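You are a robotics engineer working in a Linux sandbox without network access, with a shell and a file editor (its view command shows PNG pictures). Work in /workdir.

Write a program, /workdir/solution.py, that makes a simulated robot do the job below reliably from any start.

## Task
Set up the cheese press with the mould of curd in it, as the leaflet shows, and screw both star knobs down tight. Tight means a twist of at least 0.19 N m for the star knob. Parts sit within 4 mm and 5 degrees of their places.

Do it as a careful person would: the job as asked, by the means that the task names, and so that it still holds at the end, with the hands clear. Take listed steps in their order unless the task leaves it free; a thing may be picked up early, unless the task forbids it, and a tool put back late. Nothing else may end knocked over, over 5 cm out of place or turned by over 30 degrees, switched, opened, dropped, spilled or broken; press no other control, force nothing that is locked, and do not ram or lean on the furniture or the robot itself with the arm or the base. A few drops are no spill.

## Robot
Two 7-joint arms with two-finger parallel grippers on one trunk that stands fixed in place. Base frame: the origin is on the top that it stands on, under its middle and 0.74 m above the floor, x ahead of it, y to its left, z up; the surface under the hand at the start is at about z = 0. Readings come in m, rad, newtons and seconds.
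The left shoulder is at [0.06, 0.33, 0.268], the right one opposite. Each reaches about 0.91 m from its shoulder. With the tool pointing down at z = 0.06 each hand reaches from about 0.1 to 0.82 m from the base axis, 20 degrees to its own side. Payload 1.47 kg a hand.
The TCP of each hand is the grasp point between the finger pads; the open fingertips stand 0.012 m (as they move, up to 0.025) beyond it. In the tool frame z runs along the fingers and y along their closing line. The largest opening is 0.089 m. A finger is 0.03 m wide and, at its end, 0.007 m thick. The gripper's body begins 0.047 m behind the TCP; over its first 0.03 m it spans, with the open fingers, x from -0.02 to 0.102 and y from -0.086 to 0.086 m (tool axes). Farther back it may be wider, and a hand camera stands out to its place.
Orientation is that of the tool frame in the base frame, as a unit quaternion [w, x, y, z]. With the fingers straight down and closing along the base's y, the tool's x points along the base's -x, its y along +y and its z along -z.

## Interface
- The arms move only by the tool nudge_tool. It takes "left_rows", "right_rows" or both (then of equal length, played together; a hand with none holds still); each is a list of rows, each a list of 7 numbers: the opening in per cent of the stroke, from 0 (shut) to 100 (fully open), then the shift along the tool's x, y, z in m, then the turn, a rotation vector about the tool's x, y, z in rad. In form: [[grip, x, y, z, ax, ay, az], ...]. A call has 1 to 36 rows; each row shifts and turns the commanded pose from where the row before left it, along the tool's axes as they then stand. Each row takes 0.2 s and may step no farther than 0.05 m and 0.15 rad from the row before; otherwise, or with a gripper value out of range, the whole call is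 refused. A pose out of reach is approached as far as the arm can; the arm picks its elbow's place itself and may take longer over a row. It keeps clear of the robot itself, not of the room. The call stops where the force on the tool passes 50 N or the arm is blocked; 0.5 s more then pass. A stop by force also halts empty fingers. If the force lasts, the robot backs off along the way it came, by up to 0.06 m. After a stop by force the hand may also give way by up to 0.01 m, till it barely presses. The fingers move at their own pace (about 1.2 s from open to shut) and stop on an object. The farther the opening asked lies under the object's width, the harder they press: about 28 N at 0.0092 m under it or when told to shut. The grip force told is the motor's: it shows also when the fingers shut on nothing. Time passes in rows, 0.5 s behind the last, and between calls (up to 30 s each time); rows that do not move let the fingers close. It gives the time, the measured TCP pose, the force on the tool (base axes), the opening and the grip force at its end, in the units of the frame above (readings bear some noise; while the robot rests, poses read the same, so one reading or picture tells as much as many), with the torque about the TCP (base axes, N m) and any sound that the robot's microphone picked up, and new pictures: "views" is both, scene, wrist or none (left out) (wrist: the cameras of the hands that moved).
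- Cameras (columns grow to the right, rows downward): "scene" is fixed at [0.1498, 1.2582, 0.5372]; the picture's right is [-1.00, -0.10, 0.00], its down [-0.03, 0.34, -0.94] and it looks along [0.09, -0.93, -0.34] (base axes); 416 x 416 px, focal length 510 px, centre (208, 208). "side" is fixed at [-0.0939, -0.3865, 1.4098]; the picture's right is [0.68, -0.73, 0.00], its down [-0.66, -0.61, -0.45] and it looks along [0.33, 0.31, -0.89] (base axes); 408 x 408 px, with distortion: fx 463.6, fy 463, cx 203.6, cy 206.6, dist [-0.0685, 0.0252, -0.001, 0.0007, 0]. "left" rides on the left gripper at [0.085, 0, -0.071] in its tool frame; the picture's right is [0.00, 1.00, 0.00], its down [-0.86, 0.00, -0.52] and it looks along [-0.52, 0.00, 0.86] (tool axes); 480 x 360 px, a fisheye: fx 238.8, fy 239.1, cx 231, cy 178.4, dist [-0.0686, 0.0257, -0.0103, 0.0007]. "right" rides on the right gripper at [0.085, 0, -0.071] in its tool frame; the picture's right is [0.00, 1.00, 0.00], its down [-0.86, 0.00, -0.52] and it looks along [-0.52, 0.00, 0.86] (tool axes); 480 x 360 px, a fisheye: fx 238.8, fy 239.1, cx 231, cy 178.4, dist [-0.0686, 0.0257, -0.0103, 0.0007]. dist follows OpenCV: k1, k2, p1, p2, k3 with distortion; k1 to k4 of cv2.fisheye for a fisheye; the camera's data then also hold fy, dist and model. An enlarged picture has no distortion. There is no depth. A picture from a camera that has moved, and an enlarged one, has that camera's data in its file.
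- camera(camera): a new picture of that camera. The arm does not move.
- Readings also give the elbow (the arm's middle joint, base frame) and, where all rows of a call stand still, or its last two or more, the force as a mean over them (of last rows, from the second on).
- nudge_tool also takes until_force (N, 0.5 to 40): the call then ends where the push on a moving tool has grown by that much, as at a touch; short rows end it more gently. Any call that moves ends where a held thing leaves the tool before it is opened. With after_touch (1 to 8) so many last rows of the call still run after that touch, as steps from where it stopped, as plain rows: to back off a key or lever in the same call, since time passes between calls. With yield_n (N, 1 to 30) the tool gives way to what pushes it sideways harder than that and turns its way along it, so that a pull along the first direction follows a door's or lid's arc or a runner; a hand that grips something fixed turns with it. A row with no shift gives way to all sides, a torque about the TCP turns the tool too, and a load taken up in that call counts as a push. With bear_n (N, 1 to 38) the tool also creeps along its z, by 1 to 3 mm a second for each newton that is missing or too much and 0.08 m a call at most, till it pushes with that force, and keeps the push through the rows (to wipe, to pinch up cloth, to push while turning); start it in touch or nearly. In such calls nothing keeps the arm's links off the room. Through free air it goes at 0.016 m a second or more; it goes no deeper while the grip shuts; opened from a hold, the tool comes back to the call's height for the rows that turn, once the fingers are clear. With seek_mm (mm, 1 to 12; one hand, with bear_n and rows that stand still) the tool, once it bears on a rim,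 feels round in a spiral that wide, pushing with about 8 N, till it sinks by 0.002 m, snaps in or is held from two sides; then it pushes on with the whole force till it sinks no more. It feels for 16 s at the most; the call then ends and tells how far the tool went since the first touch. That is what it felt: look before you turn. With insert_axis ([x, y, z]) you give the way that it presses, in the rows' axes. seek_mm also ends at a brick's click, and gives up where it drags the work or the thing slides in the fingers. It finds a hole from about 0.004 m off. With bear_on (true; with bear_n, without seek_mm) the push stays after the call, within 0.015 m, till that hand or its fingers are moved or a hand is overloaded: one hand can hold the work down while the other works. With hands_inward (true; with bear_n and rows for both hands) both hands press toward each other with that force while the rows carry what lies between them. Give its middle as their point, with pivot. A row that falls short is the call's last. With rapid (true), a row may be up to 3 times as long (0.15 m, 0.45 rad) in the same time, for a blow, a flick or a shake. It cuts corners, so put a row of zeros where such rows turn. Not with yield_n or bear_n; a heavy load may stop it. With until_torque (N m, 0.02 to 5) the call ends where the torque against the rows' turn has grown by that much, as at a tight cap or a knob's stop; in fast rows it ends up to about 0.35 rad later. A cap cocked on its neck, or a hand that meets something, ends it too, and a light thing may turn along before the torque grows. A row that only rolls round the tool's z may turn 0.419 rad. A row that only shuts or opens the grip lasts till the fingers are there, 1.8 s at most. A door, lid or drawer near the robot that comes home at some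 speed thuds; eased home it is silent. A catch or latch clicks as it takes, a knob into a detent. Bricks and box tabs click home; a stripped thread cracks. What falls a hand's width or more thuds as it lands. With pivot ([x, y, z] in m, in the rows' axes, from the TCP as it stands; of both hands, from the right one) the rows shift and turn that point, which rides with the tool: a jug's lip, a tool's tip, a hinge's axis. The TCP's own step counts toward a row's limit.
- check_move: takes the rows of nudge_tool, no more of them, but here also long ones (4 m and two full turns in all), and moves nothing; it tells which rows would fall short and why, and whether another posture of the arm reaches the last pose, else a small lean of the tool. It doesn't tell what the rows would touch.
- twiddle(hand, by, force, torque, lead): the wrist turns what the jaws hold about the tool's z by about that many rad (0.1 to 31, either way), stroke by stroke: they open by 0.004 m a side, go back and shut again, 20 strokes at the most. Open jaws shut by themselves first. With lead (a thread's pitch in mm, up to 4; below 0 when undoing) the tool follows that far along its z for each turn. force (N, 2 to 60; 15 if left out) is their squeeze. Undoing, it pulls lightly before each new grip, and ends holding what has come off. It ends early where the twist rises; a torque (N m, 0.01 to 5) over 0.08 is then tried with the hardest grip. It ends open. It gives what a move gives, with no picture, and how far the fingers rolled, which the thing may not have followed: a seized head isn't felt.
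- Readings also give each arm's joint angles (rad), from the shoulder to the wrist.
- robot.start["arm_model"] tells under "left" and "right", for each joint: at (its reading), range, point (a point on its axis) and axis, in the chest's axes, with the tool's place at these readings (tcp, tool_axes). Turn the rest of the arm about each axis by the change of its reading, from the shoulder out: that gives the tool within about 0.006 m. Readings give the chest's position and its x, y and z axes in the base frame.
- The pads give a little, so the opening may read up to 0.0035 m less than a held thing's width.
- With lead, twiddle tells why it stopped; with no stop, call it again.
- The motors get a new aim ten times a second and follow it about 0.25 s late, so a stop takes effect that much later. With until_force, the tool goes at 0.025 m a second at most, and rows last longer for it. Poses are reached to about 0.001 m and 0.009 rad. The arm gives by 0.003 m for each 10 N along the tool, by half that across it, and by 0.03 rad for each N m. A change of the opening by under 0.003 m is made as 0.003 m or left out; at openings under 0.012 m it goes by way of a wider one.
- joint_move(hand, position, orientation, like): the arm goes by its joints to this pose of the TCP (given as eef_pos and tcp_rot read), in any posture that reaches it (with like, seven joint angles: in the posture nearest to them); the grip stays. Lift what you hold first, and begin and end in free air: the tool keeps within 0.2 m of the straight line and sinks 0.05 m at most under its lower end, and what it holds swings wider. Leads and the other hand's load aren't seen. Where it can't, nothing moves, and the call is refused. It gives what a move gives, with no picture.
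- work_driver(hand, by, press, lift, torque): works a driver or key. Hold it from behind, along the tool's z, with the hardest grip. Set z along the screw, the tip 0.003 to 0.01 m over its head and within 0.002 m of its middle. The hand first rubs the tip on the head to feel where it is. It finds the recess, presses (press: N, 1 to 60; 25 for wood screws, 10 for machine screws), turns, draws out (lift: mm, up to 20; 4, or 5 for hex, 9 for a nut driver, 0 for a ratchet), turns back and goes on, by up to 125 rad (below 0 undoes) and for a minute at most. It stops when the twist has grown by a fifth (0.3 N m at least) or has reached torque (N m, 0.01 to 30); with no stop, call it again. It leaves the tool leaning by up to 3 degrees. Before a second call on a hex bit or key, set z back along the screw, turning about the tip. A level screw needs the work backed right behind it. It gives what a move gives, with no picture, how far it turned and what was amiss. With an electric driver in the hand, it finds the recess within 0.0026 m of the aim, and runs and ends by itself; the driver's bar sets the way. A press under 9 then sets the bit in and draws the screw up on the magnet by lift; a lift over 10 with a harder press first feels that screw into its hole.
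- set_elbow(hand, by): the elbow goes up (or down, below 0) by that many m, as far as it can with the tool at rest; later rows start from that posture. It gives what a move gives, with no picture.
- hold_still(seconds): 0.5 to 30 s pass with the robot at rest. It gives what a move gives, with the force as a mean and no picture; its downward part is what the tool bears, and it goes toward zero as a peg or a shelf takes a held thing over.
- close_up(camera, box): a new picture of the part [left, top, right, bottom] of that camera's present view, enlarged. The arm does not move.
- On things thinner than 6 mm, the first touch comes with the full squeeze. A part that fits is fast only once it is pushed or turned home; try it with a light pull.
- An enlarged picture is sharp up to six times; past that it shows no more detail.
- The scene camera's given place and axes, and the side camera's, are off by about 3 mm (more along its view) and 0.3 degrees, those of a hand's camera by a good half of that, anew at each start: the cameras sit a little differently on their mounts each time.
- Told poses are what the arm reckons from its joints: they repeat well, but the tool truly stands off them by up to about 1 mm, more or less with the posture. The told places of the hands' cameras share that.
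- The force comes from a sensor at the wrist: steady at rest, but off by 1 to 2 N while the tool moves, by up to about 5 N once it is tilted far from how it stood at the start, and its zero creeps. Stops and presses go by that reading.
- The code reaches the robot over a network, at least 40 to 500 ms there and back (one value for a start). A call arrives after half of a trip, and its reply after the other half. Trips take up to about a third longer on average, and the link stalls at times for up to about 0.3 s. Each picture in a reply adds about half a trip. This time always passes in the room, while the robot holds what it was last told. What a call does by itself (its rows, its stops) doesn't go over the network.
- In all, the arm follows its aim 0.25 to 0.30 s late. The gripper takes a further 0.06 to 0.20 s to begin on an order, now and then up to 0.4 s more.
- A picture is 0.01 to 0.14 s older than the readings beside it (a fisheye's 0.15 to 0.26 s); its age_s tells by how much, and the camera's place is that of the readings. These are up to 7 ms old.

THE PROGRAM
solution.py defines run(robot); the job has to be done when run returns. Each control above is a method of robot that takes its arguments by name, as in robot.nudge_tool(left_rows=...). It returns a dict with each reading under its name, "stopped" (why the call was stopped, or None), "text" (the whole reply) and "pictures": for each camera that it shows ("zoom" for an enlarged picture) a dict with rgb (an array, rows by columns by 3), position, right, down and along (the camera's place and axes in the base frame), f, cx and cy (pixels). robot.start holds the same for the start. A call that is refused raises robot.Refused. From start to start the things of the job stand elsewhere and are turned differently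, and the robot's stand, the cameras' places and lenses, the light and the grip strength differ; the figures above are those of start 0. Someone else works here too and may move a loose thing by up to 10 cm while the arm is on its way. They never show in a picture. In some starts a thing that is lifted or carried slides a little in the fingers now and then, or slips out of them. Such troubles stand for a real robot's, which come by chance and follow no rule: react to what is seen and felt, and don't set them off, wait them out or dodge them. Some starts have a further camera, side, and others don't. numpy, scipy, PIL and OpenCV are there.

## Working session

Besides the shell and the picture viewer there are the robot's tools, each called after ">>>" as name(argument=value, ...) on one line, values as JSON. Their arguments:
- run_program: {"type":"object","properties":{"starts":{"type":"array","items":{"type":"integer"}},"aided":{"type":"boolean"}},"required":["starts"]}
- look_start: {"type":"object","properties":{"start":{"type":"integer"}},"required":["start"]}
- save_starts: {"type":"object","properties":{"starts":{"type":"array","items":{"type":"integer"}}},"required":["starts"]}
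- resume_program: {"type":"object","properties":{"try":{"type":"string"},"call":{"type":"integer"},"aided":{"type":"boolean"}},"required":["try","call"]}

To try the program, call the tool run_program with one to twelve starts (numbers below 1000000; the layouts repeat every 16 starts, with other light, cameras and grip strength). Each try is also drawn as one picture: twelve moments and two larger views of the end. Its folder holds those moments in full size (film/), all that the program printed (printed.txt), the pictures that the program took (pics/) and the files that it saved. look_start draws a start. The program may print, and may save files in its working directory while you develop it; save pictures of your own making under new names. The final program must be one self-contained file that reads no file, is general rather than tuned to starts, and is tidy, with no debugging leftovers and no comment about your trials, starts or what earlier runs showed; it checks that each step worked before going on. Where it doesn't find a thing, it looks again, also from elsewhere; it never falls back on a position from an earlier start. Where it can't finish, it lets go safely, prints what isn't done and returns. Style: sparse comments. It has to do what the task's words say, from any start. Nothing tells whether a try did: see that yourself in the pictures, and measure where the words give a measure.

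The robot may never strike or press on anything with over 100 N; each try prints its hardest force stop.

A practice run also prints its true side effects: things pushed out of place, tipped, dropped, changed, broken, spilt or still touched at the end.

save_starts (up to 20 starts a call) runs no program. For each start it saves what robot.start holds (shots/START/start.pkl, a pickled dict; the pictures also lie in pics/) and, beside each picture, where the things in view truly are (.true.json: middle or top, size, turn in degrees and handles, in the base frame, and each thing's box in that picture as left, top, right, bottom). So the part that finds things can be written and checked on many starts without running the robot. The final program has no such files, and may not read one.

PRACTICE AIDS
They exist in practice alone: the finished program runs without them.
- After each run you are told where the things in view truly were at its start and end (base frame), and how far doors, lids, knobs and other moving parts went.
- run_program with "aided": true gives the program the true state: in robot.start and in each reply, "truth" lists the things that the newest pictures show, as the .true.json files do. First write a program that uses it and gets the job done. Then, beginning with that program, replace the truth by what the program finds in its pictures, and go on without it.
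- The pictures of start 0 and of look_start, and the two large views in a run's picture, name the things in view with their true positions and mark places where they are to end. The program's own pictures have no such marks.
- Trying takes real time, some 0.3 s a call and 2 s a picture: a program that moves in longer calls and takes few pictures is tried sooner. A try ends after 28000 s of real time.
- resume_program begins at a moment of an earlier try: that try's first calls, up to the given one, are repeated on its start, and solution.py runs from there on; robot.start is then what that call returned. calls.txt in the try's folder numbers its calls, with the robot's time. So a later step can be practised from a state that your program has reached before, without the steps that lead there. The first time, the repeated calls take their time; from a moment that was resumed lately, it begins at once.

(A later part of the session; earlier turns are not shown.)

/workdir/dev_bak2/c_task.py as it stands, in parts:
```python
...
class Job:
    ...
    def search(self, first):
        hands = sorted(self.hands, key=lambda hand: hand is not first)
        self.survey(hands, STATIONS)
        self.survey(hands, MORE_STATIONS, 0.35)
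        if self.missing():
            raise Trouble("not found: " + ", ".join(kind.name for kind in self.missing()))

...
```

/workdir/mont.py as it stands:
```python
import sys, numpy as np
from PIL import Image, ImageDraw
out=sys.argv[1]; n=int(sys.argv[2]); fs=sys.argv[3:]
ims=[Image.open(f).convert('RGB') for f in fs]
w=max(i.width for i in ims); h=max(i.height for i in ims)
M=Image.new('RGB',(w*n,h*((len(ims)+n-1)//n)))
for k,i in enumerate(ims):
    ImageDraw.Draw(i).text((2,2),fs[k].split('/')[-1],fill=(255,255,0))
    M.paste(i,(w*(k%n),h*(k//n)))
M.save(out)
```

```bash
cd /workdir && grep -v "^\[.*\] \(settle\|fingers\)" runs/027_start101/log.txt | sed -n '/FITTED press spring/,$p' | cut -c1-220 | tail -120
```

```text
[276 458s] === FITTED press spring [366.02 -46.37 168.   126.28   0.  ] rel base [-88.6935   0.4417 168.    ]
[280 463s] match 72 press spring 1.00 [ 83.1 177.1   0.    0.    0. ] d [ 0.3  -1.31  0.  ]
[286 474s] feel False foot [ 84.4  173.6   28.9  -75.23  10.21] err [ 0.2  0.7 -0.3] rot [ 4. -1. -4.] F [ 0.1  0.  -0.4] w 0.0396 gf 0.1
[288 478s] TOOK left press spring lean -10 held [ 1.4556 -0.     29.0008] q [ 2.217 -1.124 -1.21   3.082 -1.045  1.267  0.794]
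[289 478s] route left press spring to [181.98  86.86  68.82 -57.23  10.21] (9, [59, 73, 73, 73, 73, 73, 73, 73, 68])
[292 481s] match 73 press spring 0.86 [179.42  89.97  40.79  17.9    0.33] d [-0.68  0.3  -0.47]
[292 481s] match 74 press spring 0.86 [178.49  91.46  40.12  17.9    0.42] d [-2.29  0.27  0.51]
[292 481s] held True [ 0.7741  0.2952 28.5332] axis [-0.183  -0.0017 -0.9831] err [ 0.1 -0.3  0.1] rot [ 4.  2. -2.] F [ 0.3  0.2 -0.5] w 0.022 gf 26.2
[294 485s] feel True foot [180.32  89.55   0.09  17.89   0.17] err [ 0.3 -0.4  0.1] rot [-2. -3. -1.] F [ 0.1 -0.2  0.2] w 0.022 gf 26.2
[296 489s] SET DOWN [188.3   76.5   86.9  -57.5   10.38] [ 2.433 -0.972 -1.342  2.637 -0.927  1.276  0.84 ]
[297 491s] elbow [ 2.433 -0.972 -1.342  2.637 -0.927  1.276  0.84 ] [ 1.862 -0.33  -0.799  2.707 -0.283  0.88   0.316] err [ 0.2 -0.1 -0.3] rot [ 3. -3. -3.] F [0.1 0.2 0.1] w 0.03 gf 0.1
[301 492s] match 75 press spring 1.00 [180.96  89.49   0.    17.89   0.  ] d [ 0.96 -0.51  0.  ]
[303 497s] feel False foot [181.3   90.    29.2  -56.97   0.11] err [0.3 0.5 0.2] rot [ 2. -1.  2.] F [-0.3  0.3  0. ] w 0.04 gf 0.1
[305 501s] TOOK left press spring lean 0 held [ 0.2712 -0.     29.1987] q [ 1.77  -0.347 -0.798  2.93  -0.518  0.518  0.466]
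[306 501s] route left press spring to [312.59 177.49 279.2  -53.74   0.  ] (17, [59, 74, 74, 113, 143, 179, 219, 259, 279])
[308 505s] match 76 post 0.90 [346.21 128.55   0.    96.26   0.  ] d [-1.87 -0.56  0.  ]
[309 505s] match 77 press spring 0.84 [312.15 176.84 251.17  21.01   0.39] d [-0.46  0.31 -0.27]
[309 505s] match 78 press spring 0.86 [311.66 177.53 250.72  21.01   0.3 ] d [-1.3   0.3   0.18]
[309 505s] match 79 press spring 0.86 [311.23 178.13 250.32  21.01   0.54] d [-2.05  0.31 -7.42]
[309 505s] held True [-0.1879  0.3122 28.9288] axis [-0.006  -0.0018 -1.    ] err [ 0.  -0.4  0.6] rot [ 3.  1. -2.] F [-0.3  0.2 -0.8] w 0.022 gf 25.8
[313 522s] feel False foot [346.94 128.5  166.77  21.01   0.15] err [ 0.7 -0.  -0.2] rot [-1. -2. -2.] F [-0.4  0.7  0.9] w 0.022 gf 25.6
[316 526s] match 80 press spring 0.76 [346.85 128.4  168.    21.12   0.  ] d [ 0.64 -0.15  0.  ]
[316 526s] === FITTED press spring [346.21 128.55 168.    21.12   0.  ] rel base [ 87.3363   1.0763 168.    ]
[317 527s] elbow [ 1.571 -0.63  -0.77   2.323 -0.438  1.33   0.079] [ 1.058 -0.459 -0.375  2.339 -0.178  1.243 -0.164] err [ 0.4 -0.2 -0.2] rot [-1. -2. -2.] F [-0.1  0.2  0.1] w 0.0296 gf 0.1
[320 534s] unwind left [-0.866 -0.969 -0.229  2.424 -0.194  1.67  -1.292]
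[324 542s] match 81 thrust washer 1.00 [141.62 -53.92   0.     0.     0.  ] d [-0.88  1.11  0.  ]
[326 546s] feel False foot [141.4  -54.3   27.    75.05   0.11] err [-0.2 -0.4  0.3] rot [-1.  2.  1.] F [ 0.3 -0.4  0. ] w 0.0476 gf 0.1
[328 550s] TOOK right thrust washer lean 0 held [ 0.5641  0.     26.999 ] q [ 0.482 -0.283  0.913  2.875  0.489  0.494 -0.372]
[329 550s] route right thrust washer to [ 341.87 -101.29  277.     66.26    0.  ] (20, [56, 72, 72, 72, 91, 125, 156, 196, 236, 276])
[331 554s] match 82 post 0.96 [366.5  -45.83   0.    96.26   0.  ] d [0.47 0.54 0.  ]
[332 554s] match 83 thrust washer 0.86 [ 342.26 -101.02  250.82   -8.55    0.47] d [-0.22 -0.04 -0.12]
[332 554s] match 84 thrust washer 0.86 [ 342.25 -101.05  250.79   -8.55    0.47] d [-0.25 -0.04 -0.09]
[332 554s] match 85 thrust washer 0.89 [ 342.16 -101.23  250.6    -8.54    0.42] d [-0.45  0.01 -7.9 ]
[332 554s] held True [ 0.3439 -0.038  26.8802] axis [-0.0032 -0.0012 -1.    ] err [ 0.1 -0.   0.5] rot [ 1. -4.  4.] F [ 0.  -0.2 -0.4] w 0.03 gf 26.6
[335 563s] feel False foot [366.66 -46.   202.92  -8.72   0.09] err [ 0.1 -0.2 -0.1] rot [ 1. -1.  1.] F [ 0.3 -0.7  0.8] w 0.03 gf 25.6
[338 568s] match 86 thrust washer 0.85 [366.56 -45.14 204.    -8.79   0.  ] d [0.07 0.69 0.  ]
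[338 568s] === FITTED thrust washer [366.5  -45.83 204.    -8.79   0.  ] rel base [-88.2115  -0.0861 204.    ]
[342 571s] match 87 thrust washer 1.00 [ 342.6  -147.32    0.      0.      0.  ] d [-1.05  1.71  0.  ]
[344 574s] feel False foot [ 343.3  -147.4    27.2   120.      0.26] err [ 0.7 -0.1  0.5] rot [-4. -2. -0.] F [ 0.2 -0.5  0.2] w 0.048 gf 0.0
[346 578s] TOOK right thrust washer lean 0 held [ 0.4921  0.     27.0979] q [ 0.187 -0.042  0.394  2.728  0.024  0.452 -1.536]
[347 578s] route right thrust washer to [310.72 176.93 277.1  -53.74   0.  ] (30, [56, 98, 158, 202, 261, 265, 265, 265, 265, 265])
[348 580s] STOP nudge_tool stopped in row 4 (right hand): the held thing left the tool; the commanded pose is now the measured one
[348 580s] TROUBLE the right hand stopped: stopped in row 4 (right hand): the held thing left the tool; the commanded pose is now the measured one
Mishap: the right hand stopped: stopped in row 4 (right hand): the held thing left the tool; the commanded pose is now the measured one
[354 586s] breed 88 thrust washer 1 [0.72 0.53 0.44 0.44] [1.0] [ 343.96 -143.63   15.88  131.48   30.89] axis [-0.46 -0.24 -0.86] 1.1s
[355 586s] breed 89 thrust washer 1 [0.8  0.79 0.77 0.76] [1.0] [ 340.22 -147.37    1.74  -19.81   16.29] axis [0.25 0.13 0.96] 0.6s
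[356 586s] breed 90 thrust washer 1 [0.45 0.44 0.43 0.42] [0.38] [429.2   46.15  49.24  93.33  87.71] axis [0.99 0.11 0.04] 0.5s
[359 593s] breed 91 thrust washer 2 [0.7  0.69 0.69 0.69] [1.0, 0.89] [ 340.21 -147.98    0.76   34.64   14.85] axis [0.21 0.15 0.97] 1.1s
[359 593s] HUNTED thrust washer [ 340.21 -147.98    3.83   35.51   14.85] axis [0.2086 0.1489 0.9666] seated False
[366 604s] feel True foot [ 346.2  -144.     30.5   140.03   14.7 ] err [ 0.2 -0.1 -0. ] rot [ 2. -2. -0.] F [ 0.1 -0.5  0.7] w 0.0484 gf 0.0
[366 604s] TROUBLE the fingers meet something at the thrust washer
Mishap: the fingers meet something at the thrust washer
[372 614s] breed 92 thrust washer 1 [0.55 0.53 0.53 0.49] [0.77] [428.64  42.18  51.3  -68.74  86.97] axis [1.   0.08 0.05] 1.2s
[373 614s] breed 93 thrust washer 1 [0.46 0.44 0.43 0.42] [0.41] [438.82  38.2   47.1  -82.79  86.19] axis [-0.99 -0.12 -0.07] 0.6s
[374 614s] breed 94 thrust washer 1 [0.61 0.55 0.54 0.53] [0.77] [284.88  51.16  51.8  100.52  70.33] axis [ 0.93  0.17 -0.34] 0.6s
[375 614s] breed 95 thrust washer 1 [0.44 0.39 0.39 0.38] [0.58] [ 375.77  -71.3   183.38 -174.4    80.8 ] axis [-0.11  0.98  0.16] 0.6s
[378 620s] breed 96 thrust washer 2 [0.34 0.33 0.31 0.3 ] [0.73, 0.15] [279.19  66.14  17.28 -74.36  72.62] axis [-0.93 -0.22  0.3 ] 1.1s
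[381 624s] breed 97 thrust washer 2 [0.29 0.27 0.27 0.26] [0.42, 0.22] [439.12  47.1   25.6  -82.88  86.17] axis [-0.99 -0.11 -0.07] 1.1s
[384 627s] breed 98 thrust washer 1 [0.59 0.59 0.59 0.59] [1.0] [ 347.64 -142.11    6.22  -77.82   23.1 ] axis [-0.2   0.34  0.92] 1.2s
[385 627s] breed 99 thrust washer 1 [0.58 0.57 0.57 0.57] [0.95] [ 345.11 -143.32    2.88   43.74    8.03] axis [-0.14 -0.01  0.99] 0.6s
[386 627s] breed 100 thrust washer 1 [0.56 0.55 0.54 0.54] [0.73] [356.28 -52.52  45.56  51.39  89.1 ] axis [ 0.78 -0.62  0.02] 0.6s
[387 627s] breed 101 thrust washer 1 [0.53 0.52 0.51 0.51] [0.73] [338.16 134.03  52.88  -0.5   89.6 ] axis [-0.01 -1.    0.01] 0.6s
[390 634s] breed 102 thrust washer 2 [0.62 0.62 0.62 0.62] [0.98, 1.0] [ 342.15 -147.32   -0.89 -176.35    5.31] axis [-0.03  0.09  1.  ] 1.2s
[390 634s] HUNTED thrust washer [ 342.01 -146.93    0.   -176.35    0.  ] axis [0. 0. 1.] seated False
[394 640s] match 103 thrust washer 1.00 [ 342.25 -146.14    0.   -176.35    0.  ] d [0.23 0.79 0.  ]
[400 648s] feel False foot [ 342.1  -146.     26.4   123.54    0.34] err [-0.1  0.1 -0.3] rot [-3. -5. -2.] F [ 0.1 -0.2  0.4] w 0.0484 gf 0.1
[402 652s] TOOK right thrust washer lean 0 held [-0.0071 -0.     26.3007] q [ 0.412 -0.038  0.169  2.73   0.     0.45  -1.578]
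[403 652s] route right thrust washer to [310.72 176.93 276.3  -53.74   0.  ] (30, [56, 110, 159, 225, 263, 264, 264, 264, 264, 264])
[404 654s] STOP nudge_tool stopped in row 5 (right hand): the held thing left the tool; the commanded pose is now the measured one
[404 654s] TROUBLE the right hand stopped: stopped in row 5 (right hand): the held thing left the tool; the commanded pose is now the measured one
Mishap: the right hand stopped: stopped in row 5 (right hand): the held thing left the tool; the commanded pose is now the measured one
[410 661s] breed 104 thrust washer 1 [0.84 0.84 0.8  0.79] [1.0] [ 342.05 -145.32    6.77   26.74   19.09] axis [0.24 0.23 0.95] 1.2s
[411 661s] breed 105 thrust washer 1 [0.79 0.76 0.74 0.74] [1.0] [ 341.32 -146.64    4.31   23.58   17.76] axis [0.22 0.21 0.95] 0.6s
[412 661s] breed 106 thrust washer 1 [0.32 0.31 0.28 0.28] [0.56] [ 310.72  -83.93   47.76 -173.67   88.81] axis [-0.11  0.99 -0.02] 0.6s
[413 661s] breed 107 thrust washer 1 [0.45 0.43 0.42 0.42] [0.42] [438.22  45.56  49.15 -83.69  87.72] axis [-0.99 -0.11 -0.04] 0.6s
[416 668s] breed 108 thrust washer 2 [0.68 0.68 0.68 0.68] [1.0, 0.96] [ 340.47 -147.52   -0.5    26.89   12.54] axis [0.16 0.14 0.98] 1.1s
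[416 668s] HUNTED thrust washer [ 340.47 -147.52    3.24   41.08   12.54] axis [0.1636 0.1426 0.9762] seated False
[425 682s] feel False foot [ 345.2  -144.     29.7   131.14   12.54] err [ 0.4 -0.3  0.4] rot [1. 1. 1.] F [ 0.3 -0.4  0.4] w 0.0476 gf 0.1
[426 684s] TROUBLE the thrust washer is not properly in the fingers
Mishap: the thrust washer is not properly in the fingers
[433 695s] breed 109 thrust washer 1 [0.78 0.73 0.72 0.54] [1.0] [ 338.97 -149.95   12.97 -170.28   17.94] axis [0.23 0.21 0.95] 1.1s
[434 695s] breed 110 thrust washer 1 [0.81 0.8  0.79 0.79] [1.0] [ 335.29 -152.26    2.01   -9.21   14.46] axis [0.2  0.15 0.97] 0.5s
[435 695s] breed 111 thrust washer 1 [0.61 0.58 0.57 0.56] [0.75] [288.36  47.35  59.74 100.96  70.42] axis [ 0.93  0.18 -0.34] 0.6s
[436 695s] breed 112 thrust washer 1 [0.47 0.44 0.43 0.42] [0.44] [438.08  42.27  48.93  84.98  86.56] axis [-0.99 -0.1  -0.06] 0.6s
[439 702s] breed 113 thrust washer 2 [0.7  0.7  0.7  0.69] [1.0, 0.91] [ 335.07 -152.48    0.34   40.25   13.97] axis [0.21 0.13 0.97] 1.1s
[439 702s] HUNTED thrust washer [ 335.07 -152.48    3.6    31.68   13.97] axis [0.2054 0.1268 0.9704] seated False
[445 712s] feel False foot [ 341.7  -148.8    29.8   136.08   13.81] err [1.2 0.3 0.3] rot [-0. -4. -3.] F [ 0.5 -0.6  3. ] w 0.048 gf 0.0
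[446 714s] TROUBLE the thrust washer is not properly in the fingers
Mishap: the thrust washer is not properly in the fingers
[453 726s] breed 114 thrust washer 1 [0.77 0.5  0.45 0.45] [1.0] [ 334.13 -153.4    16.11  -23.01   16.32] axis [-0.27 -0.09 -0.96] 1.2s
[454 726s] breed 115 thrust washer 1 [0.8  0.67 0.41 0.4 ] [1.0] [ 331.15 -155.99    5.03  -34.85   14.58] axis [0.21 0.14 0.97] 0.6s
[455 726s] breed 116 thrust washer 1 [0.29 0.26 0.26 0.25] [0.42] [333.46 -68.75  31.42 -65.31  27.74] axis [-0.43 -0.18  0.89] 0.6s
[456 726s] breed 117 thrust washer 1 [0.28 0.27 0.27 0.26] [0.43] [426.23  16.63  46.24 123.32  36.05] axis [ 0.04  0.59 -0.81] 0.6s
[459 733s] breed 118 thrust washer 2 [0.69 0.69 0.68 0.68] [1.0, 0.93] [ 330.4  -156.51    1.57   64.12   13.36] axis [0.19 0.13 0.97] 1.2s
[459 733s] HUNTED thrust washer [ 330.4  -156.51    3.45   33.07   13.36] axis [0.1937 0.1261 0.9729] seated False
[467 746s] feel False foot [ 336.1  -153.1    29.9   137.67   13.09] err [0.5 0.  0.5] rot [ 1. -5. -1.] F [ 0.6 -0.9  2.2] w 0.048 gf 0.3
[468 748s] TROUBLE the thrust washer is not properly in the fingers
Mishap: the thrust washer is not properly in the fingers
[468 748s] TROUBLE too many mishaps
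Not done: thrust washer, star knob, star knob
[475 761s] unwind right [-0.778 -0.983 -0.272  2.419 -0.225  1.684 -1.232]
[475 761s] end
```

```bash
cd /workdir && grep  "TOOK\|SET DOWN\|FITTED\|TROUBLE" runs/027_start102/log.txt | cut -c1-220 | head -50
```

```text
[79 109s] TOOK right whey dish lean 0 held [-0.1325 59.5    36.0414] q [ 0.918  0.517  0.223  1.895 -0.161  0.744  0.52 ]
[90 134s] === FITTED whey dish [ 380.13 -142.55   30.    -46.58    0.  ] rel base [-0.  0. 30.]
[98 147s] TOOK right curd mould lean 0 held [ 0.0188 47.3    78.2315] q [ 0.152 -0.363 -0.433  2.806 -0.234  0.677  0.188]
[112 176s] === FITTED curd mould [ 380.13 -142.55   34.     28.46    0.  ] rel base [-0.  0. 34.]
[141 223s] TOOK left follower disc lean -20 held [14.6647 -0.     43.0825] q [ 0.873 -0.599  0.307  3.06   0.225  1.025 -0.101]
[149 237s] SET DOWN [288.5  137.3  101.8  -34.88  20.29] [ 0.518 -0.086  0.164  2.501  0.044  1.08   0.044]
[158 250s] TOOK left follower disc lean 0 held [ 0.6582 -0.     42.4001] q [ 0.541 -0.304  0.192  2.922  0.127  0.522  0.003]
[172 278s] === FITTED follower disc [ 380.66 -142.39   84.     -1.41    0.  ] rel base [ 0. -0. 84.]
[184 305s] TOOK right pusher block lean 0 held [ 0.3755 -0.     34.7977] q [-0.333 -0.7   -0.581  3.156 -0.595  0.693  0.466]
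[197 336s] === FITTED pusher block [ 380.13 -142.55   98.    103.45    0.  ] rel base [-0.5508 -0.0281 98.    ]
[209 354s] TOOK right press bar lean 0 held [-33.4364  -0.      27.5603] q [ 1.138 -0.243 -0.023  2.939 -0.003  0.445 -0.358]
[224 389s] === FITTED press bar [ 379.7  -142.11  150.     13.89    0.  ] rel base [ -0.8675   0.4981 150.    ]
[233 404s] TOOK right press spring lean 0 held [ 0.4162  0.     29.2986] q [ 1.066  0.201  0.192  2.405 -0.07   0.541  0.002]
[283 481s] === FITTED press spring [ 293.71 -165.02  168.    -46.67    0.  ] rel base [-89.8237  -1.6553 168.    ]
[296 506s] TOOK left press spring lean -10 held [ 0.5811 -0.     29.8519] q [-0.243 -0.648  0.412  3.14   0.358  0.819 -0.201]
[305 520s] SET DOWN [159.2  167.    88.7  -56.68  10.16] [ 0.6   -0.723  0.503  3.     0.379  1.019 -0.262]
[313 532s] TOOK left press spring lean -10 held [ 0.2654 -0.     29.6983] q [ 0.63  -0.574  0.539  3.084  0.431  0.791 -0.262]
[322 545s] SET DOWN [159.   166.2   88.2  -56.83  10.32] [ 0.6   -0.714  0.506  2.997  0.377  1.018 -0.262]
[332 559s] TOOK left press spring lean -10 held [ 0.8037 -0.     28.7751] q [ 0.634 -0.576  0.539  3.091  0.433  0.784 -0.258]
[341 572s] SET DOWN [158.5  167.3   87.8  -56.68  10.01] [ 0.607 -0.726  0.497  3.005  0.38   1.016 -0.262]
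[350 585s] TOOK left press spring lean -10 held [ 0.7462 -0.     29.5158] q [ 0.632 -0.574  0.541  3.084  0.424  0.791 -0.248]
[358 597s] SET DOWN [158.8  166.7   88.5  -56.84  10.42] [ 0.604 -0.716  0.501  2.997  0.374  1.019 -0.258]
[366 608s] TOOK left press spring lean -10 held [ 0.3074 -0.     29.5797] q [ 0.637 -0.581  0.538  3.087  0.426  0.792 -0.255]
[374 620s] SET DOWN [158.6  167.1   88.1  -56.83  10.07] [ 0.607 -0.724  0.501  3.004  0.379  1.016 -0.262]
[374 620s] TROUBLE the press spring cannot be taken upright
[386 635s] TOOK left press spring lean -10 held [ 0.1912 -0.     29.414 ] q [ 0.635 -0.571  0.545  3.081  0.428  0.791 -0.246]
[394 647s] SET DOWN [158.8  166.4   88.1  -56.53  10.  ] [ 0.604 -0.723  0.503  3.002  0.38   1.016 -0.257]
[402 659s] TOOK left press spring lean -10 held [-0.2827 -0.     29.1937] q [ 0.63  -0.572  0.541  3.084  0.426  0.791 -0.25 ]
[410 670s] SET DOWN [159.3  166.3   87.8  -56.58  10.17] [ 0.604 -0.714  0.501  3.     0.375  1.011 -0.257]
[419 683s] TOOK left press spring lean -10 held [ 0.4895 -0.     29.0578] q [ 0.632 -0.572  0.538  3.084  0.422  0.789 -0.25 ]
[427 694s] SET DOWN [158.4  167.    88.3  -56.42  10.16] [ 0.609 -0.719  0.497  3.     0.374  1.018 -0.251]
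[438 710s] TOOK left press spring lean -10 held [ 0.6685 -0.     29.0175] q [ 0.639 -0.571  0.534  3.087  0.424  0.785 -0.246]
[447 723s] SET DOWN [158.7  167.6   87.8  -56.49  10.22] [ 0.611 -0.719  0.492  3.004  0.374  1.016 -0.255]
[455 734s] TOOK left press spring lean -10 held [ 0.638  -0.     29.3353] q [ 0.635 -0.571  0.534  3.084  0.421  0.789 -0.246]
[463 746s] SET DOWN [158.7  167.3   96.7  -56.49  10.37] [ 0.625 -0.738  0.464  2.986  0.347  1.056 -0.241]
[463 746s] TROUBLE the press spring cannot be taken upright
[473 759s] TOOK left press spring lean -10 held [ 0.7321 -0.     29.3395] q [ 0.649 -0.565  0.518  3.082  0.401  0.791 -0.227]
[481 771s] SET DOWN [158.5  166.    88.2  -56.47  10.33] [ 0.641 -0.703  0.463  2.998  0.344  1.007 -0.225]
[489 782s] TOOK left press spring lean -10 held [ 0.1144 -0.     29.2393] q [ 0.661 -0.559  0.501  3.082  0.384  0.784 -0.216]
[499 797s] SET DOWN [159.2  166.7   87.8  -56.47  10.48] [ 0.651 -0.698  0.443  3.     0.328  1.004 -0.218]
[507 808s] TOOK left press spring lean -10 held [ 0.8697 -0.     29.6938] q [ 0.677 -0.562  0.478  3.087  0.38   0.778 -0.211]
[518 824s] SET DOWN [158.6  167.6   88.5  -56.17  10.11] [ 0.668 -0.709  0.424  3.007  0.323  1.005 -0.209]
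[526 836s] TOOK left press spring lean -10 held [ 0.7501 -0.     30.0228] q [ 0.693 -0.564  0.464  3.087  0.367  0.782 -0.202]
[534 848s] SET DOWN [158.7  166.5   89.   -56.06  10.17] [ 0.675 -0.698  0.415  3.002  0.311  1.002 -0.195]
[543 860s] TOOK left press spring lean -10 held [ 0.9359 -0.     29.6909] q [ 0.698 -0.56   0.447  3.087  0.356  0.782 -0.194]
[551 872s] SET DOWN [158.7  166.4   88.5  -56.18  10.31] [ 0.686 -0.693  0.401  3.002  0.304  0.998 -0.194]
[551 872s] TROUBLE the press spring cannot be taken upright
[562 886s] TOOK left press spring lean -10 held [ 0.5571 -0.     29.9494] q [ 0.709 -0.555  0.433  3.089  0.349  0.771 -0.194]
[570 899s] SET DOWN [159.3  167.2   88.7  -56.45  10.11] [ 0.693 -0.695  0.387  3.005  0.295  0.997 -0.197]
[579 911s] TOOK left press spring lean -10 held [ 1.2258 -0.     29.8449] q [ 0.714 -0.552  0.429  3.086  0.337  0.775 -0.187]
```

```bash
cd /workdir/runs/027_start101 && python ../../mont.py /workdir/m.png 2 ov_091.jpg ov_108.jpg ov_113.jpg ov_102.jpg && cd ../027_start102 && sed -n '/\[233 /,/\[283 /p' log.txt | grep -v "settle\|fingers" | cut -c1-200
```

```text
[233 404s] TOOK right press spring lean 0 held [ 0.4162  0.     29.2986] q [ 1.066  0.201  0.192  2.405 -0.07   0.541  0.002]
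[234 404s] route right press spring to [ 241.52 -191.91  279.3    28.53    0.  ] (24, [59, 74, 74, 74, 86, 136, 199, 259])
[236 410s] match 61 post 0.88 [ 294.71 -163.29    0.     13.53    0.  ] d [ 0.49 -0.04  0.  ]
[237 410s] match 62 press spring 0.88 [ 241.67 -192.69  249.94  -46.52    0.23] d [-0.2   0.09 -0.34]
[237 410s] match 63 press spring 0.88 [ 241.7  -192.66  249.98  -46.52    0.23] d [-0.16  0.08 -0.37]
[237 410s] match 64 press spring 0.84 [ 240.43 -193.36  249.21  -46.52    0.71] d [-1.6   0.09 -7.61]
[237 410s] held True [ 0.2181  0.0883 28.9579] axis [ 0.001  -0.0028 -1.    ] err [-0.1 -0.6 -0.3] rot [-0.  2.  3.] F [-0.8  0.   0.3] w 0.0204 gf 25.9
[240 423s] feel True foot [ 294.58 -162.99  191.54  -46.72    0.22] err [-0.   0.4 -0. ] rot [-3.  1. -1.] F [-0.2  0.1 -0.1] w 0.0204 gf 26.1
[241 423s] match 65 press spring 0.88 [ 294.63 -162.97  191.6   -46.74    0.14] d [-0.02  0.04 -0.06]
[241 423s] match 66 press spring 0.88 [ 294.61 -162.98  191.59  -46.74    0.16] d [-0.04  0.03 -0.05]
[241 423s] match 67 press spring 0.84 [ 293.78 -163.42  191.09  -46.74    0.57] d [-0.98  0.02 -7.55]
[241 423s] held True [ 0.1987  0.1251 28.9009] axis [ 0.0027 -0.0028 -1.    ] err [-0.   0.4 -0. ] rot [-3.  1. -1.] F [-0.2  0.1 -0.1] w 0.0204 gf 26.1
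[244 427s] feel True foot [ 294.78 -163.13  191.6   -46.72    0.3 ] err [ 0.2  0.2 -0. ] rot [-4.  3. -1.] F [-0.5  0.   0.4] w 0.0204 gf 26.3
[245 427s] match 68 press spring 0.85 [ 294.81 -163.08  191.62  -46.74    0.17] d [-0.03  0.01 -0.02]
[245 427s] match 69 press spring 0.85 [ 294.72 -163.13  191.56  -46.74    0.22] d [-0.13  0.01  0.04]
[245 427s] match 70 press spring 0.81 [ 293.91 -163.56  191.08  -46.74    0.64] d [-1.04 -0.02 -7.48]
[245 427s] held True [ 0.1721  0.133  28.8848] axis [ 0.0035 -0.0028 -1.    ] err [ 0.2  0.2 -0. ] rot [-4.  3. -1.] F [-0.5  0.   0.4] w 0.0204 gf 26.3
[248 432s] feel True foot [ 294.9  -163.38  191.82  -46.72    0.18] err [-0.5 -0.1  0.2] rot [-2.  2. -1.] F [-0.6 -0.5  0.2] w 0.0204 gf 26.5
[249 432s] match 71 press spring 0.85 [ 294.88 -163.41  191.82  -46.74    0.19] d [-0.04  0.01 -0.  ]
[249 432s] match 72 press spring 0.84 [ 294.69 -163.51  191.7   -46.74    0.29] d [-0.26  0.01  0.11]
[249 432s] match 73 press spring 0.80 [ 293.81 -163.97  191.17  -46.74    0.73] d [-1.25 -0.02 -7.36]
[249 432s] held True [ 0.1276  0.1433 28.8844] axis [ 0.0041 -0.0028 -1.    ] err [-0.5 -0.1  0.2] rot [-2.  2. -1.] F [-0.6 -0.5  0.2] w 0.0204 gf 26.5
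[252 437s] feel True foot [ 294.37 -162.61  193.42  -46.72    0.21] err [-0.1 -0.1 -0. ] rot [-2.  3. -1.] F [-0.8 -1.  -0.6] w 0.0204 gf 26.2
[253 437s] match 74 press spring 0.86 [ 294.36 -162.63  193.4   -46.73    0.14] d [-0.02  0.    0.02]
[253 437s] match 75 press spring 0.86 [ 294.28 -162.67  193.35  -46.73    0.18] d [-0.12 -0.    0.07]
[253 437s] match 76 press spring 0.84 [ 293.33 -163.17  192.78  -46.73    0.65] d [-1.18 -0.02 -7.36]
[253 437s] held True [ 0.1036  0.1447 28.9011] axis [ 0.0031 -0.0028 -1.    ] err [-0.1 -0.1 -0. ] rot [-2.  3. -1.] F [-0.8 -1.  -0.6] w 0.0204 gf 26.2
[256 442s] feel True foot [ 293.95 -162.72  191.8   -46.72    0.16] err [ 0.2  0.4 -0.2] rot [-2.  2. -1.] F [-0.4 -0.3  0.2] w 0.0204 gf 26.3
[257 442s] match 77 press spring 0.85 [ 293.95 -162.74  191.8   -46.73    0.19] d [-0.02  0.   -0.  ]
[257 442s] match 78 press spring 0.85 [ 293.85 -162.79  191.74  -46.73    0.24] d [-0.13 -0.    0.05]
[257 442s] match 79 press spring 0.82 [ 292.94 -163.28  191.2   -46.73    0.7 ] d [-1.15 -0.02 -7.4 ]
[257 442s] held True [ 0.0864  0.147  28.8977] axis [ 0.0038 -0.0028 -1.    ] err [ 0.2  0.4 -0.2] rot [-2.  2. -1.] F [-0.4 -0.3  0.2] w 0.0204 gf 26.3
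[260 447s] feel True foot [ 294.89 -164.3   191.8   -46.72    0.35] err [ 0.3  0.1 -0. ] rot [-5.  4. -1.] F [-0.3 -0.2  0.3] w 0.0204 gf 25.8
[261 447s] match 80 press spring 0.84 [ 294.95 -164.24  191.82  -46.74    0.21] d [-0.01  0.01 -0.01]
[261 447s] match 81 press spring 0.84 [ 294.9  -164.27  191.79  -46.74    0.24] d [-0.06  0.01  0.02]
[261 447s] match 82 press spring 0.82 [ 293.98 -164.77  191.23  -46.74    0.71] d [-1.1  -0.01 -7.43]
[261 447s] held True [ 0.0807  0.1554 28.8838] axis [ 0.0045 -0.0028 -1.    ] err [ 0.3  0.1 -0. ] rot [-5.  4. -1.] F [-0.3 -0.2  0.3] w 0.0204 gf 25.8
[264 452s] feel True foot [ 294.99 -163.51  191.82  -46.72    0.39] err [-1.2 -0.1 -0. ] rot [-5.  5. -1.] F [-4.2  0.2  1.2] w 0.0204 gf 26.1
[265 452s] match 83 press spring 0.86 [ 295.01 -163.45  191.81  -46.67    0.09] d [-0.02 -0.01  0.01]
[265 452s] match 84 press spring 0.88 [ 295.07 -163.41  191.84  -46.67    0.07] d [ 0.06 -0.02 -0.02]
[265 452s] match 85 press spring 0.85 [ 294.25 -163.85  191.34  -46.67    0.43] d [-0.88 -0.04 -7.52]
[265 452s] held True [ 0.0649  0.1405 28.8947] axis [ 0.0013 -0.0028 -1.    ] err [-1.2 -0.1 -0. ] rot [-5.  5. -1.] F [-4.2  0.2  1.2] w 0.0204 gf 26.1
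[268 457s] feel True foot [ 294.66 -163.02  191.81  -46.61    0.67] err [-0.6 -0.9  0.2] rot [-7.  9.  1.] F [-4.6 -2.7  2.1] w 0.0204 gf 26.2
[269 457s] match 86 press spring 0.82 [ 294.67 -163.05  191.8   -46.65    0.24] d [-0.06  0.03  0.01]
[269 457s] match 87 press spring 0.82 [ 294.67 -163.05  191.78  -46.65    0.22] d [-0.06  0.03  0.02]
[269 457s] match 88 press spring 0.82 [ 293.88 -163.47  191.32  -46.65    0.59] d [-1.02  0.02 -7.51]
[269 457s] held True [ 0.0075  0.1658 28.9046] axis [-0.0049 -0.0028 -1.    ] err [-0.6 -0.9  0.2] rot [-7.  9.  1.] F [-4.6 -2.7  2.1] w 0.0204 gf 26.2
[272 462s] feel True foot [ 294.79 -162.91  192.4   -46.72    0.35] err [ 0.8 -0.8 -0.2] rot [-6.  1. -1.] F [-1.2 -3.  -0.3] w 0.0204 gf 26.0
[273 462s] match 89 press spring 0.86 [ 294.84 -162.88  192.38  -46.75    0.25] d [0.02 0.01 0.02]
[273 462s] match 90 press spring 0.86 [ 294.85 -162.87  192.39  -46.75    0.24] d [0.04 0.01 0.01]
[273 462s] match 91 press spring 0.89 [ 294.15 -163.25  191.97  -46.75    0.48] d [-0.82  0.02 -7.56]
[273 462s] held True [ 0.0246  0.1752 28.9256] axis [-0.0063 -0.0028 -1.    ] err [ 0.8 -0.8 -0.2] rot [-6.  1. -1.] F [-1.2 -3.  -0.3] w 0.0204 gf 26.0
[276 467s] feel True foot [ 293.46 -162.86  191.77  -46.72    0.23] err [0.5 0.1 0.1] rot [ 3. -2. -1.] F [-0.2 -0.8  0.4] w 0.0204 gf 26.2
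[277 467s] match 92 press spring 0.84 [ 293.47 -162.86  191.79  -46.77    0.18] d [-0.02 -0.02 -0.02]
[277 467s] match 93 press spring 0.84 [ 293.4  -162.9   191.75  -46.77    0.14] d [-0.1  -0.02  0.02]
[277 467s] match 94 press spring 0.85 [ 292.58 -163.34  191.27  -46.77    0.3 ] d [-1.04 -0.05 -7.49]
[277 467s] held True [ 0.0034  0.1548 28.9069] axis [-0.0051 -0.0028 -1.    ] err [0.5 0.1 0.1] rot [ 3. -2. -1.] F [-0.2 -0.8  0.4] w 0.0204 gf 26.2
[280 476s] feel False foot [ 294.24 -164.05  167.29  -46.72    0.17] err [0.5 0.9 0.3] rot [ 3. -1. -1.] F [-0.1 -0.1  0.1] w 0.0204 gf 26.1
[283 481s] match 95 press spring 0.75 [ 294.58 -163.68  168.    -46.67    0.  ] d [0.87 1.34 0.  ]
```

View /workdir/m.png

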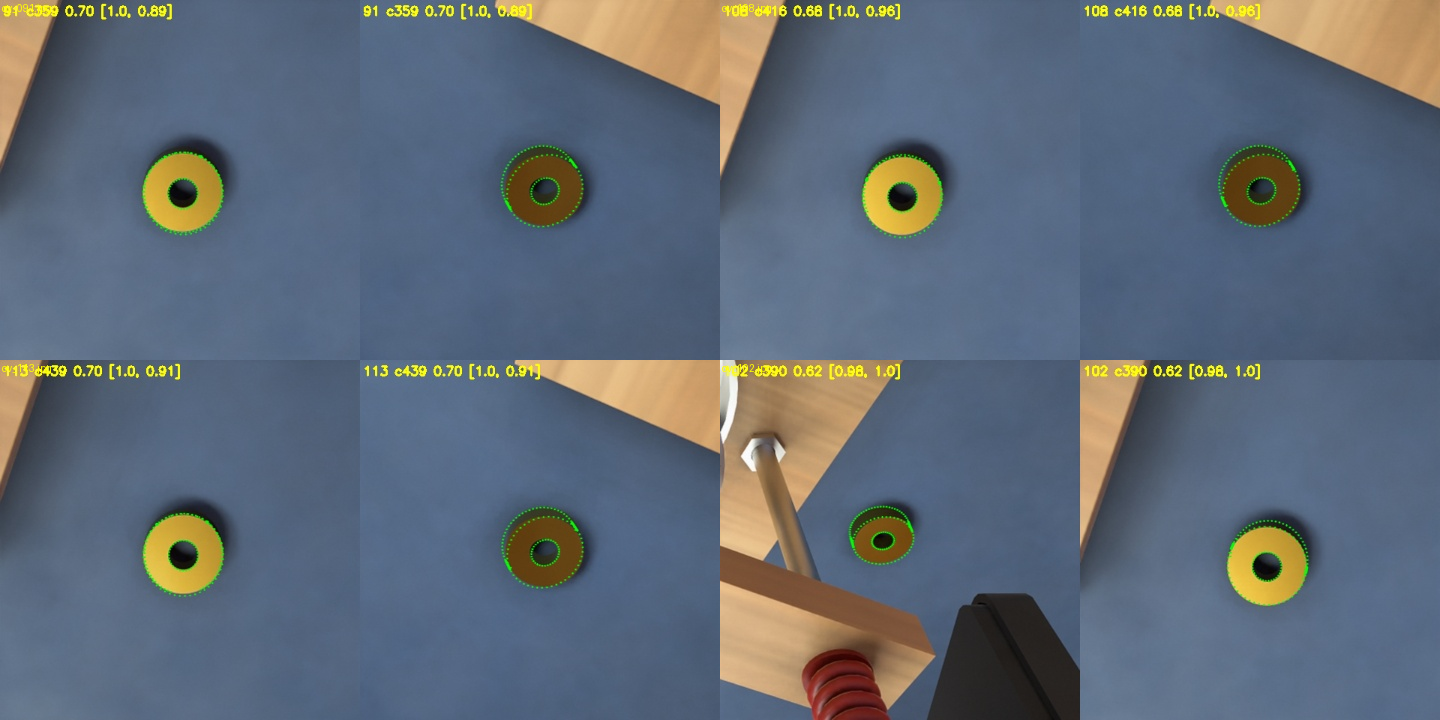

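```bash
cd /workdir && for f in runs/*/log.txt; do python - "$f" <<'E'
import sys,re
f=sys.argv[1]; cur=None; out=[]; n=[]
for l in open(f):
    m=re.search(r'TOOK (\w+) (\w+ \w+)',l)
    if m: cur=m.group(2); n=[]
    m=re.search(r'feel True foot \[\s*(\S+)\s+(\S+)\s+(\S+)',l)
    if m and cur in('press bar','press spring','thrust washer','pusher block','whey dish','curd mould','follower disc'): n.append(round(float(m.group(3))))
    if 'FITTED' in l and cur and cur!='star knob': out.append(f"{cur.split()[1]}{n}"); n=[]
if out: print(f[5:17],' '.join(out))
E
done
```

```text
012_start0/l dish[30] mould[35] disc[]
015_start1/l dish[30] mould[34]
015_start3/l dish[30] mould[34] disc[84] block[99] bar[150] spring[191] spring[165]
016_start3/l spring[] spring[192, 192, 192] washer[]
019_start3/l dish[] mould[35]
021_start3/l disc[] block[] bar[154] spring[] spring[] washer[] washer[]
024_start3/l dish[] mould[34] disc[84] block[] bar[177, 173, 154] spring[192, 192, 191, 192] spring[] washer[] washer[]
026_start100 dish[] mould[] disc[] block[] bar[159] spring[] spring[191, 191, 191, 191] washer[] washer[]
026_start101 dish[31]
026_start102 dish[] mould[34] disc[] block[]
027_start101 dish[] mould[34] disc[84] block[98] bar[174] spring[] spring[] washer[]
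027_start102 dish[30] mould[34] disc[104] block[98] bar[] spring[192, 192, 192, 193, 192, 192, 192, 192, 192, 192]
```

```bash
cd /workdir && sed -n 238,246p runs/027_start102/calls.txt | cut -c1-200; cat > solution.py <<'E'
import numpy as np
def run(robot):
    r = robot.hold_still(seconds=0.5)
    print(r["right_eef_pos"], r["right_wrist_force"])
    g = 100*0.010/0.089
    r = robot.nudge_tool(right_rows=[[g,0,0,0,0,0,0]]*2, bear_n=4, seek_mm=2.5, views="none")
    print(r["text"])
    print(r["stopped"])
    r = robot.hold_still(seconds=0.5)
    print(r["right_eef_pos"], r["right_wrist_force"], r["right_tcp_rot"])
    robot.camera(camera="right")
E
```

```text
238 412.9 s nudge_tool
239 414.5 s nudge_tool
240 422.6 s nudge_tool
241 422.8 s close_up
242 424.6 s nudge_tool
243 425.7 s nudge_tool
244 427.4 s nudge_tool
245 427.8 s close_up
246 429.6 s nudge_tool
```

>>> resume_program(try="027_start102", call=240)

```text
start 102: the program ran to its end; ended at 437 s after 4 calls; force stops 0; side effects: w spring1 is still touched; picture: runs/028_start102/film.png
truly, at the start (base frame, m): press base middle [0.38, -0.142, 0.111], turned -166.0 degrees; whey dish middle [0.338, 0.123, 0.012], turned -19.0 degrees; curd mould middle [0.343, -0.448, 0.037], turned -143.0 degrees; follower disc middle [0.118, 0.202, 0.019], turned 56.0 degrees; pusher block middle [0.216, -0.457, 0.032], turned -138.0 degrees; press bar middle [0.176, -0.116, 0.009], turned -95.0 degrees; press spring middle [0.22, 0.324, 0.018], turned 14.0 degrees; thrust washer middle [-0.011, -0.256, 0.005], turned -108.0 degrees; press spring middle [0.189, 0.078, 0.018], turned 5.0 degrees; thrust washer middle [0.244, -0.316, 0.005], turned 90.0 degrees; star knob middle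 [0.097, -0.209, 0.014], turned -115.0 degrees; star knob middle [0.102, -0.134, 0.014], turned -148.0 degrees; leaflet middle [0.551, 0.205, 0.133], turned -91.0 degrees
truly, at the end (base frame, m): press base middle [0.38, -0.142, 0.111], turned -166.0 degrees; whey dish middle [0.382, -0.142, 0.042], turned -48.0 degrees; curd mould middle [0.381, -0.142, 0.071], turned -115.0 degrees; follower disc middle [0.382, -0.142, 0.103], turned 49.0 degrees; pusher block middle [0.382, -0.142, 0.129], turned -35.0 degrees; press bar middle [0.38, -0.142, 0.161], turned -166.0 degrees; press spring middle [0.22, 0.324, 0.018], turned 14.0 degrees; thrust washer middle [-0.011, -0.256, 0.005], turned -108.0 degrees; press spring middle [0.296, -0.163, 0.182], turned -39.0 degrees; thrust washer middle [0.244, -0.316, 0.005], turned 90.0 degrees; star knob middle [0.097, -0.209, 0.014], turned -115.0 degrees; star knob middle [0.102, -0.134, 0.014], turned -148.0 degrees
[0.2944, -0.1631, 0.2205] [-0.2, -0.1, -0.4]
t: 434.9
left_eef_pos: [0.1158, 0.5322, 0.3399]
left_tcp_rot: [0.001, 0.991, -0.134, -0.001]
left_wrist_force: [-0.3, 0.3, 0.7]
left_mean force: [-0.33, 0.27, 0.61]
left_torque: [-0.03, -0.08, -0.01]
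left_grip_width: 0.0296
left_grasp_force: 0.1
left_joint angles: [-0.864, -0.963, -0.232, 2.421, -0.192, 1.672, -1.285]
left_elbow: [-0.0869, 0.177, 0.4768]
right_eef_pos: [0.2941, -0.1639, 0.1925]
right_tcp_rot: [-0.001, 0.969, 0.245, 0.005]
right_wrist_force: [-0.5, -0.4, 1.1]
right_mean force: [-0.13, -0.39, 2.12]
right_torque: [0.07, -0.05, 0.0]
right_grip_width: 0.0204
right_grasp_force: 25.8
right_joint angles: [0.771, -0.63, -0.143, 2.7, -0.098, 1.059, 0.206]
right_elbow: [-0.0291, -0.4262, 0.5351]
right joints allow a turn about the tool's z of: [3.84, -4.363]
the right tool went since the first touch: [-0.0001, -0.001, -0.0003]
chest position: [-0.0, 0.0001, 0.2681]
chest axes: [[1.0, 0.0, 0.0], [0.0, 1.0, 0.0], [0.0, 0.0, 1.0]]
stopped in row 2 (right hand): it sank and bears again, or is held from two sides; the commanded pose is now the measured one
stopped in row 2 (right hand): it sank and bears again, or is held from two sides; the commanded pose is now the measured one
[0.2942, -0.1638, 0.1926] [-0.5, -0.6, 0.7] [-0.001, 0.969, 0.245, 0.005]
```

```bash
cd /workdir && cat > solution.py <<'E'
import numpy as np
def run(robot):
    g = 100*0.010/0.089
    r = robot.nudge_tool(right_rows=[[g,0,0,0,0,0,0]]*2, bear_n=2, seek_mm=2.5, views="none")
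    print(r["stopped"], r["t"])
    print(r["right_eef_pos"], r["right_wrist_force"], r["right_tcp_rot"])
    dz = 0.1969 - r["right_eef_pos"][2]
    r = robot.nudge_tool(right_rows=[[g,0,0,-dz,0,0,0],[g,0,0,0,0,0,0]], views="none")
    print(r["right_eef_pos"], r["right_wrist_force"], r["right_tcp_rot"])
    r = robot.nudge_tool(right_rows=[[34,0,0,0,0,0,0]]*3+[[34,0,0,-0.01,0,0,0]]*6, views="none")
    robot.camera(camera="scene")
E
```

```text
(no output)
```

>>> resume_program(try="027_start102", call=240)

```text
start 102: the program ran to its end; ended at 447 s after 4 calls; force stops 0; side effects: none; picture: runs/029_start102/film.png
truly, at the start (base frame, m): press base middle [0.38, -0.142, 0.111], turned -166.0 degrees; whey dish middle [0.338, 0.123, 0.012], turned -19.0 degrees; curd mould middle [0.343, -0.448, 0.037], turned -143.0 degrees; follower disc middle [0.118, 0.202, 0.019], turned 56.0 degrees; pusher block middle [0.216, -0.457, 0.032], turned -138.0 degrees; press bar middle [0.176, -0.116, 0.009], turned -95.0 degrees; press spring middle [0.22, 0.324, 0.018], turned 14.0 degrees; thrust washer middle [-0.011, -0.256, 0.005], turned -108.0 degrees; press spring middle [0.189, 0.078, 0.018], turned 5.0 degrees; thrust washer middle [0.244, -0.316, 0.005], turned 90.0 degrees; star knob middle [0.097, -0.209, 0.014], turned -115.0 degrees; star knob middle [0.102, -0.134, 0.014], turned -148.0 degrees; leaflet middle [0.551, 0.205, 0.133], turned -91.0 degrees
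truly, at the end (base frame, m): press base middle [0.38, -0.142, 0.111], turned -166.0 degrees; whey dish middle [0.382, -0.142, 0.042], turned -47.0 degrees; curd mould middle [0.381, -0.142, 0.071], turned -115.0 degrees; follower disc middle [0.382, -0.142, 0.103], turned 49.0 degrees; pusher block middle [0.382, -0.142, 0.129], turned -34.0 degrees; press bar middle [0.38, -0.142, 0.161], turned -166.0 degrees; press spring middle [0.22, 0.324, 0.018], turned 14.0 degrees; thrust washer middle [-0.011, -0.256, 0.005], turned -108.0 degrees; press spring middle [0.295, -0.163, 0.181], turned -43.0 degrees; thrust washer middle [0.244, -0.316, 0.005], turned 90.0 degrees; star knob middle [0.097, -0.209, 0.014], turned -115.0 degrees; star knob middle [0.102, -0.134, 0.014], turned -148.0 degrees
stopped in row 2 (right hand): it sank and bears again, or is held from two sides; the commanded pose is now the measured one 442.9
[0.2935, -0.1646, 0.1924] [-0.4, -0.1, 1.2] [0.001, 0.969, 0.245, 0.004]
[0.2936, -0.1646, 0.1963] [-0.6, -0.2, -0.3] [0.001, 0.969, 0.245, 0.004]
```

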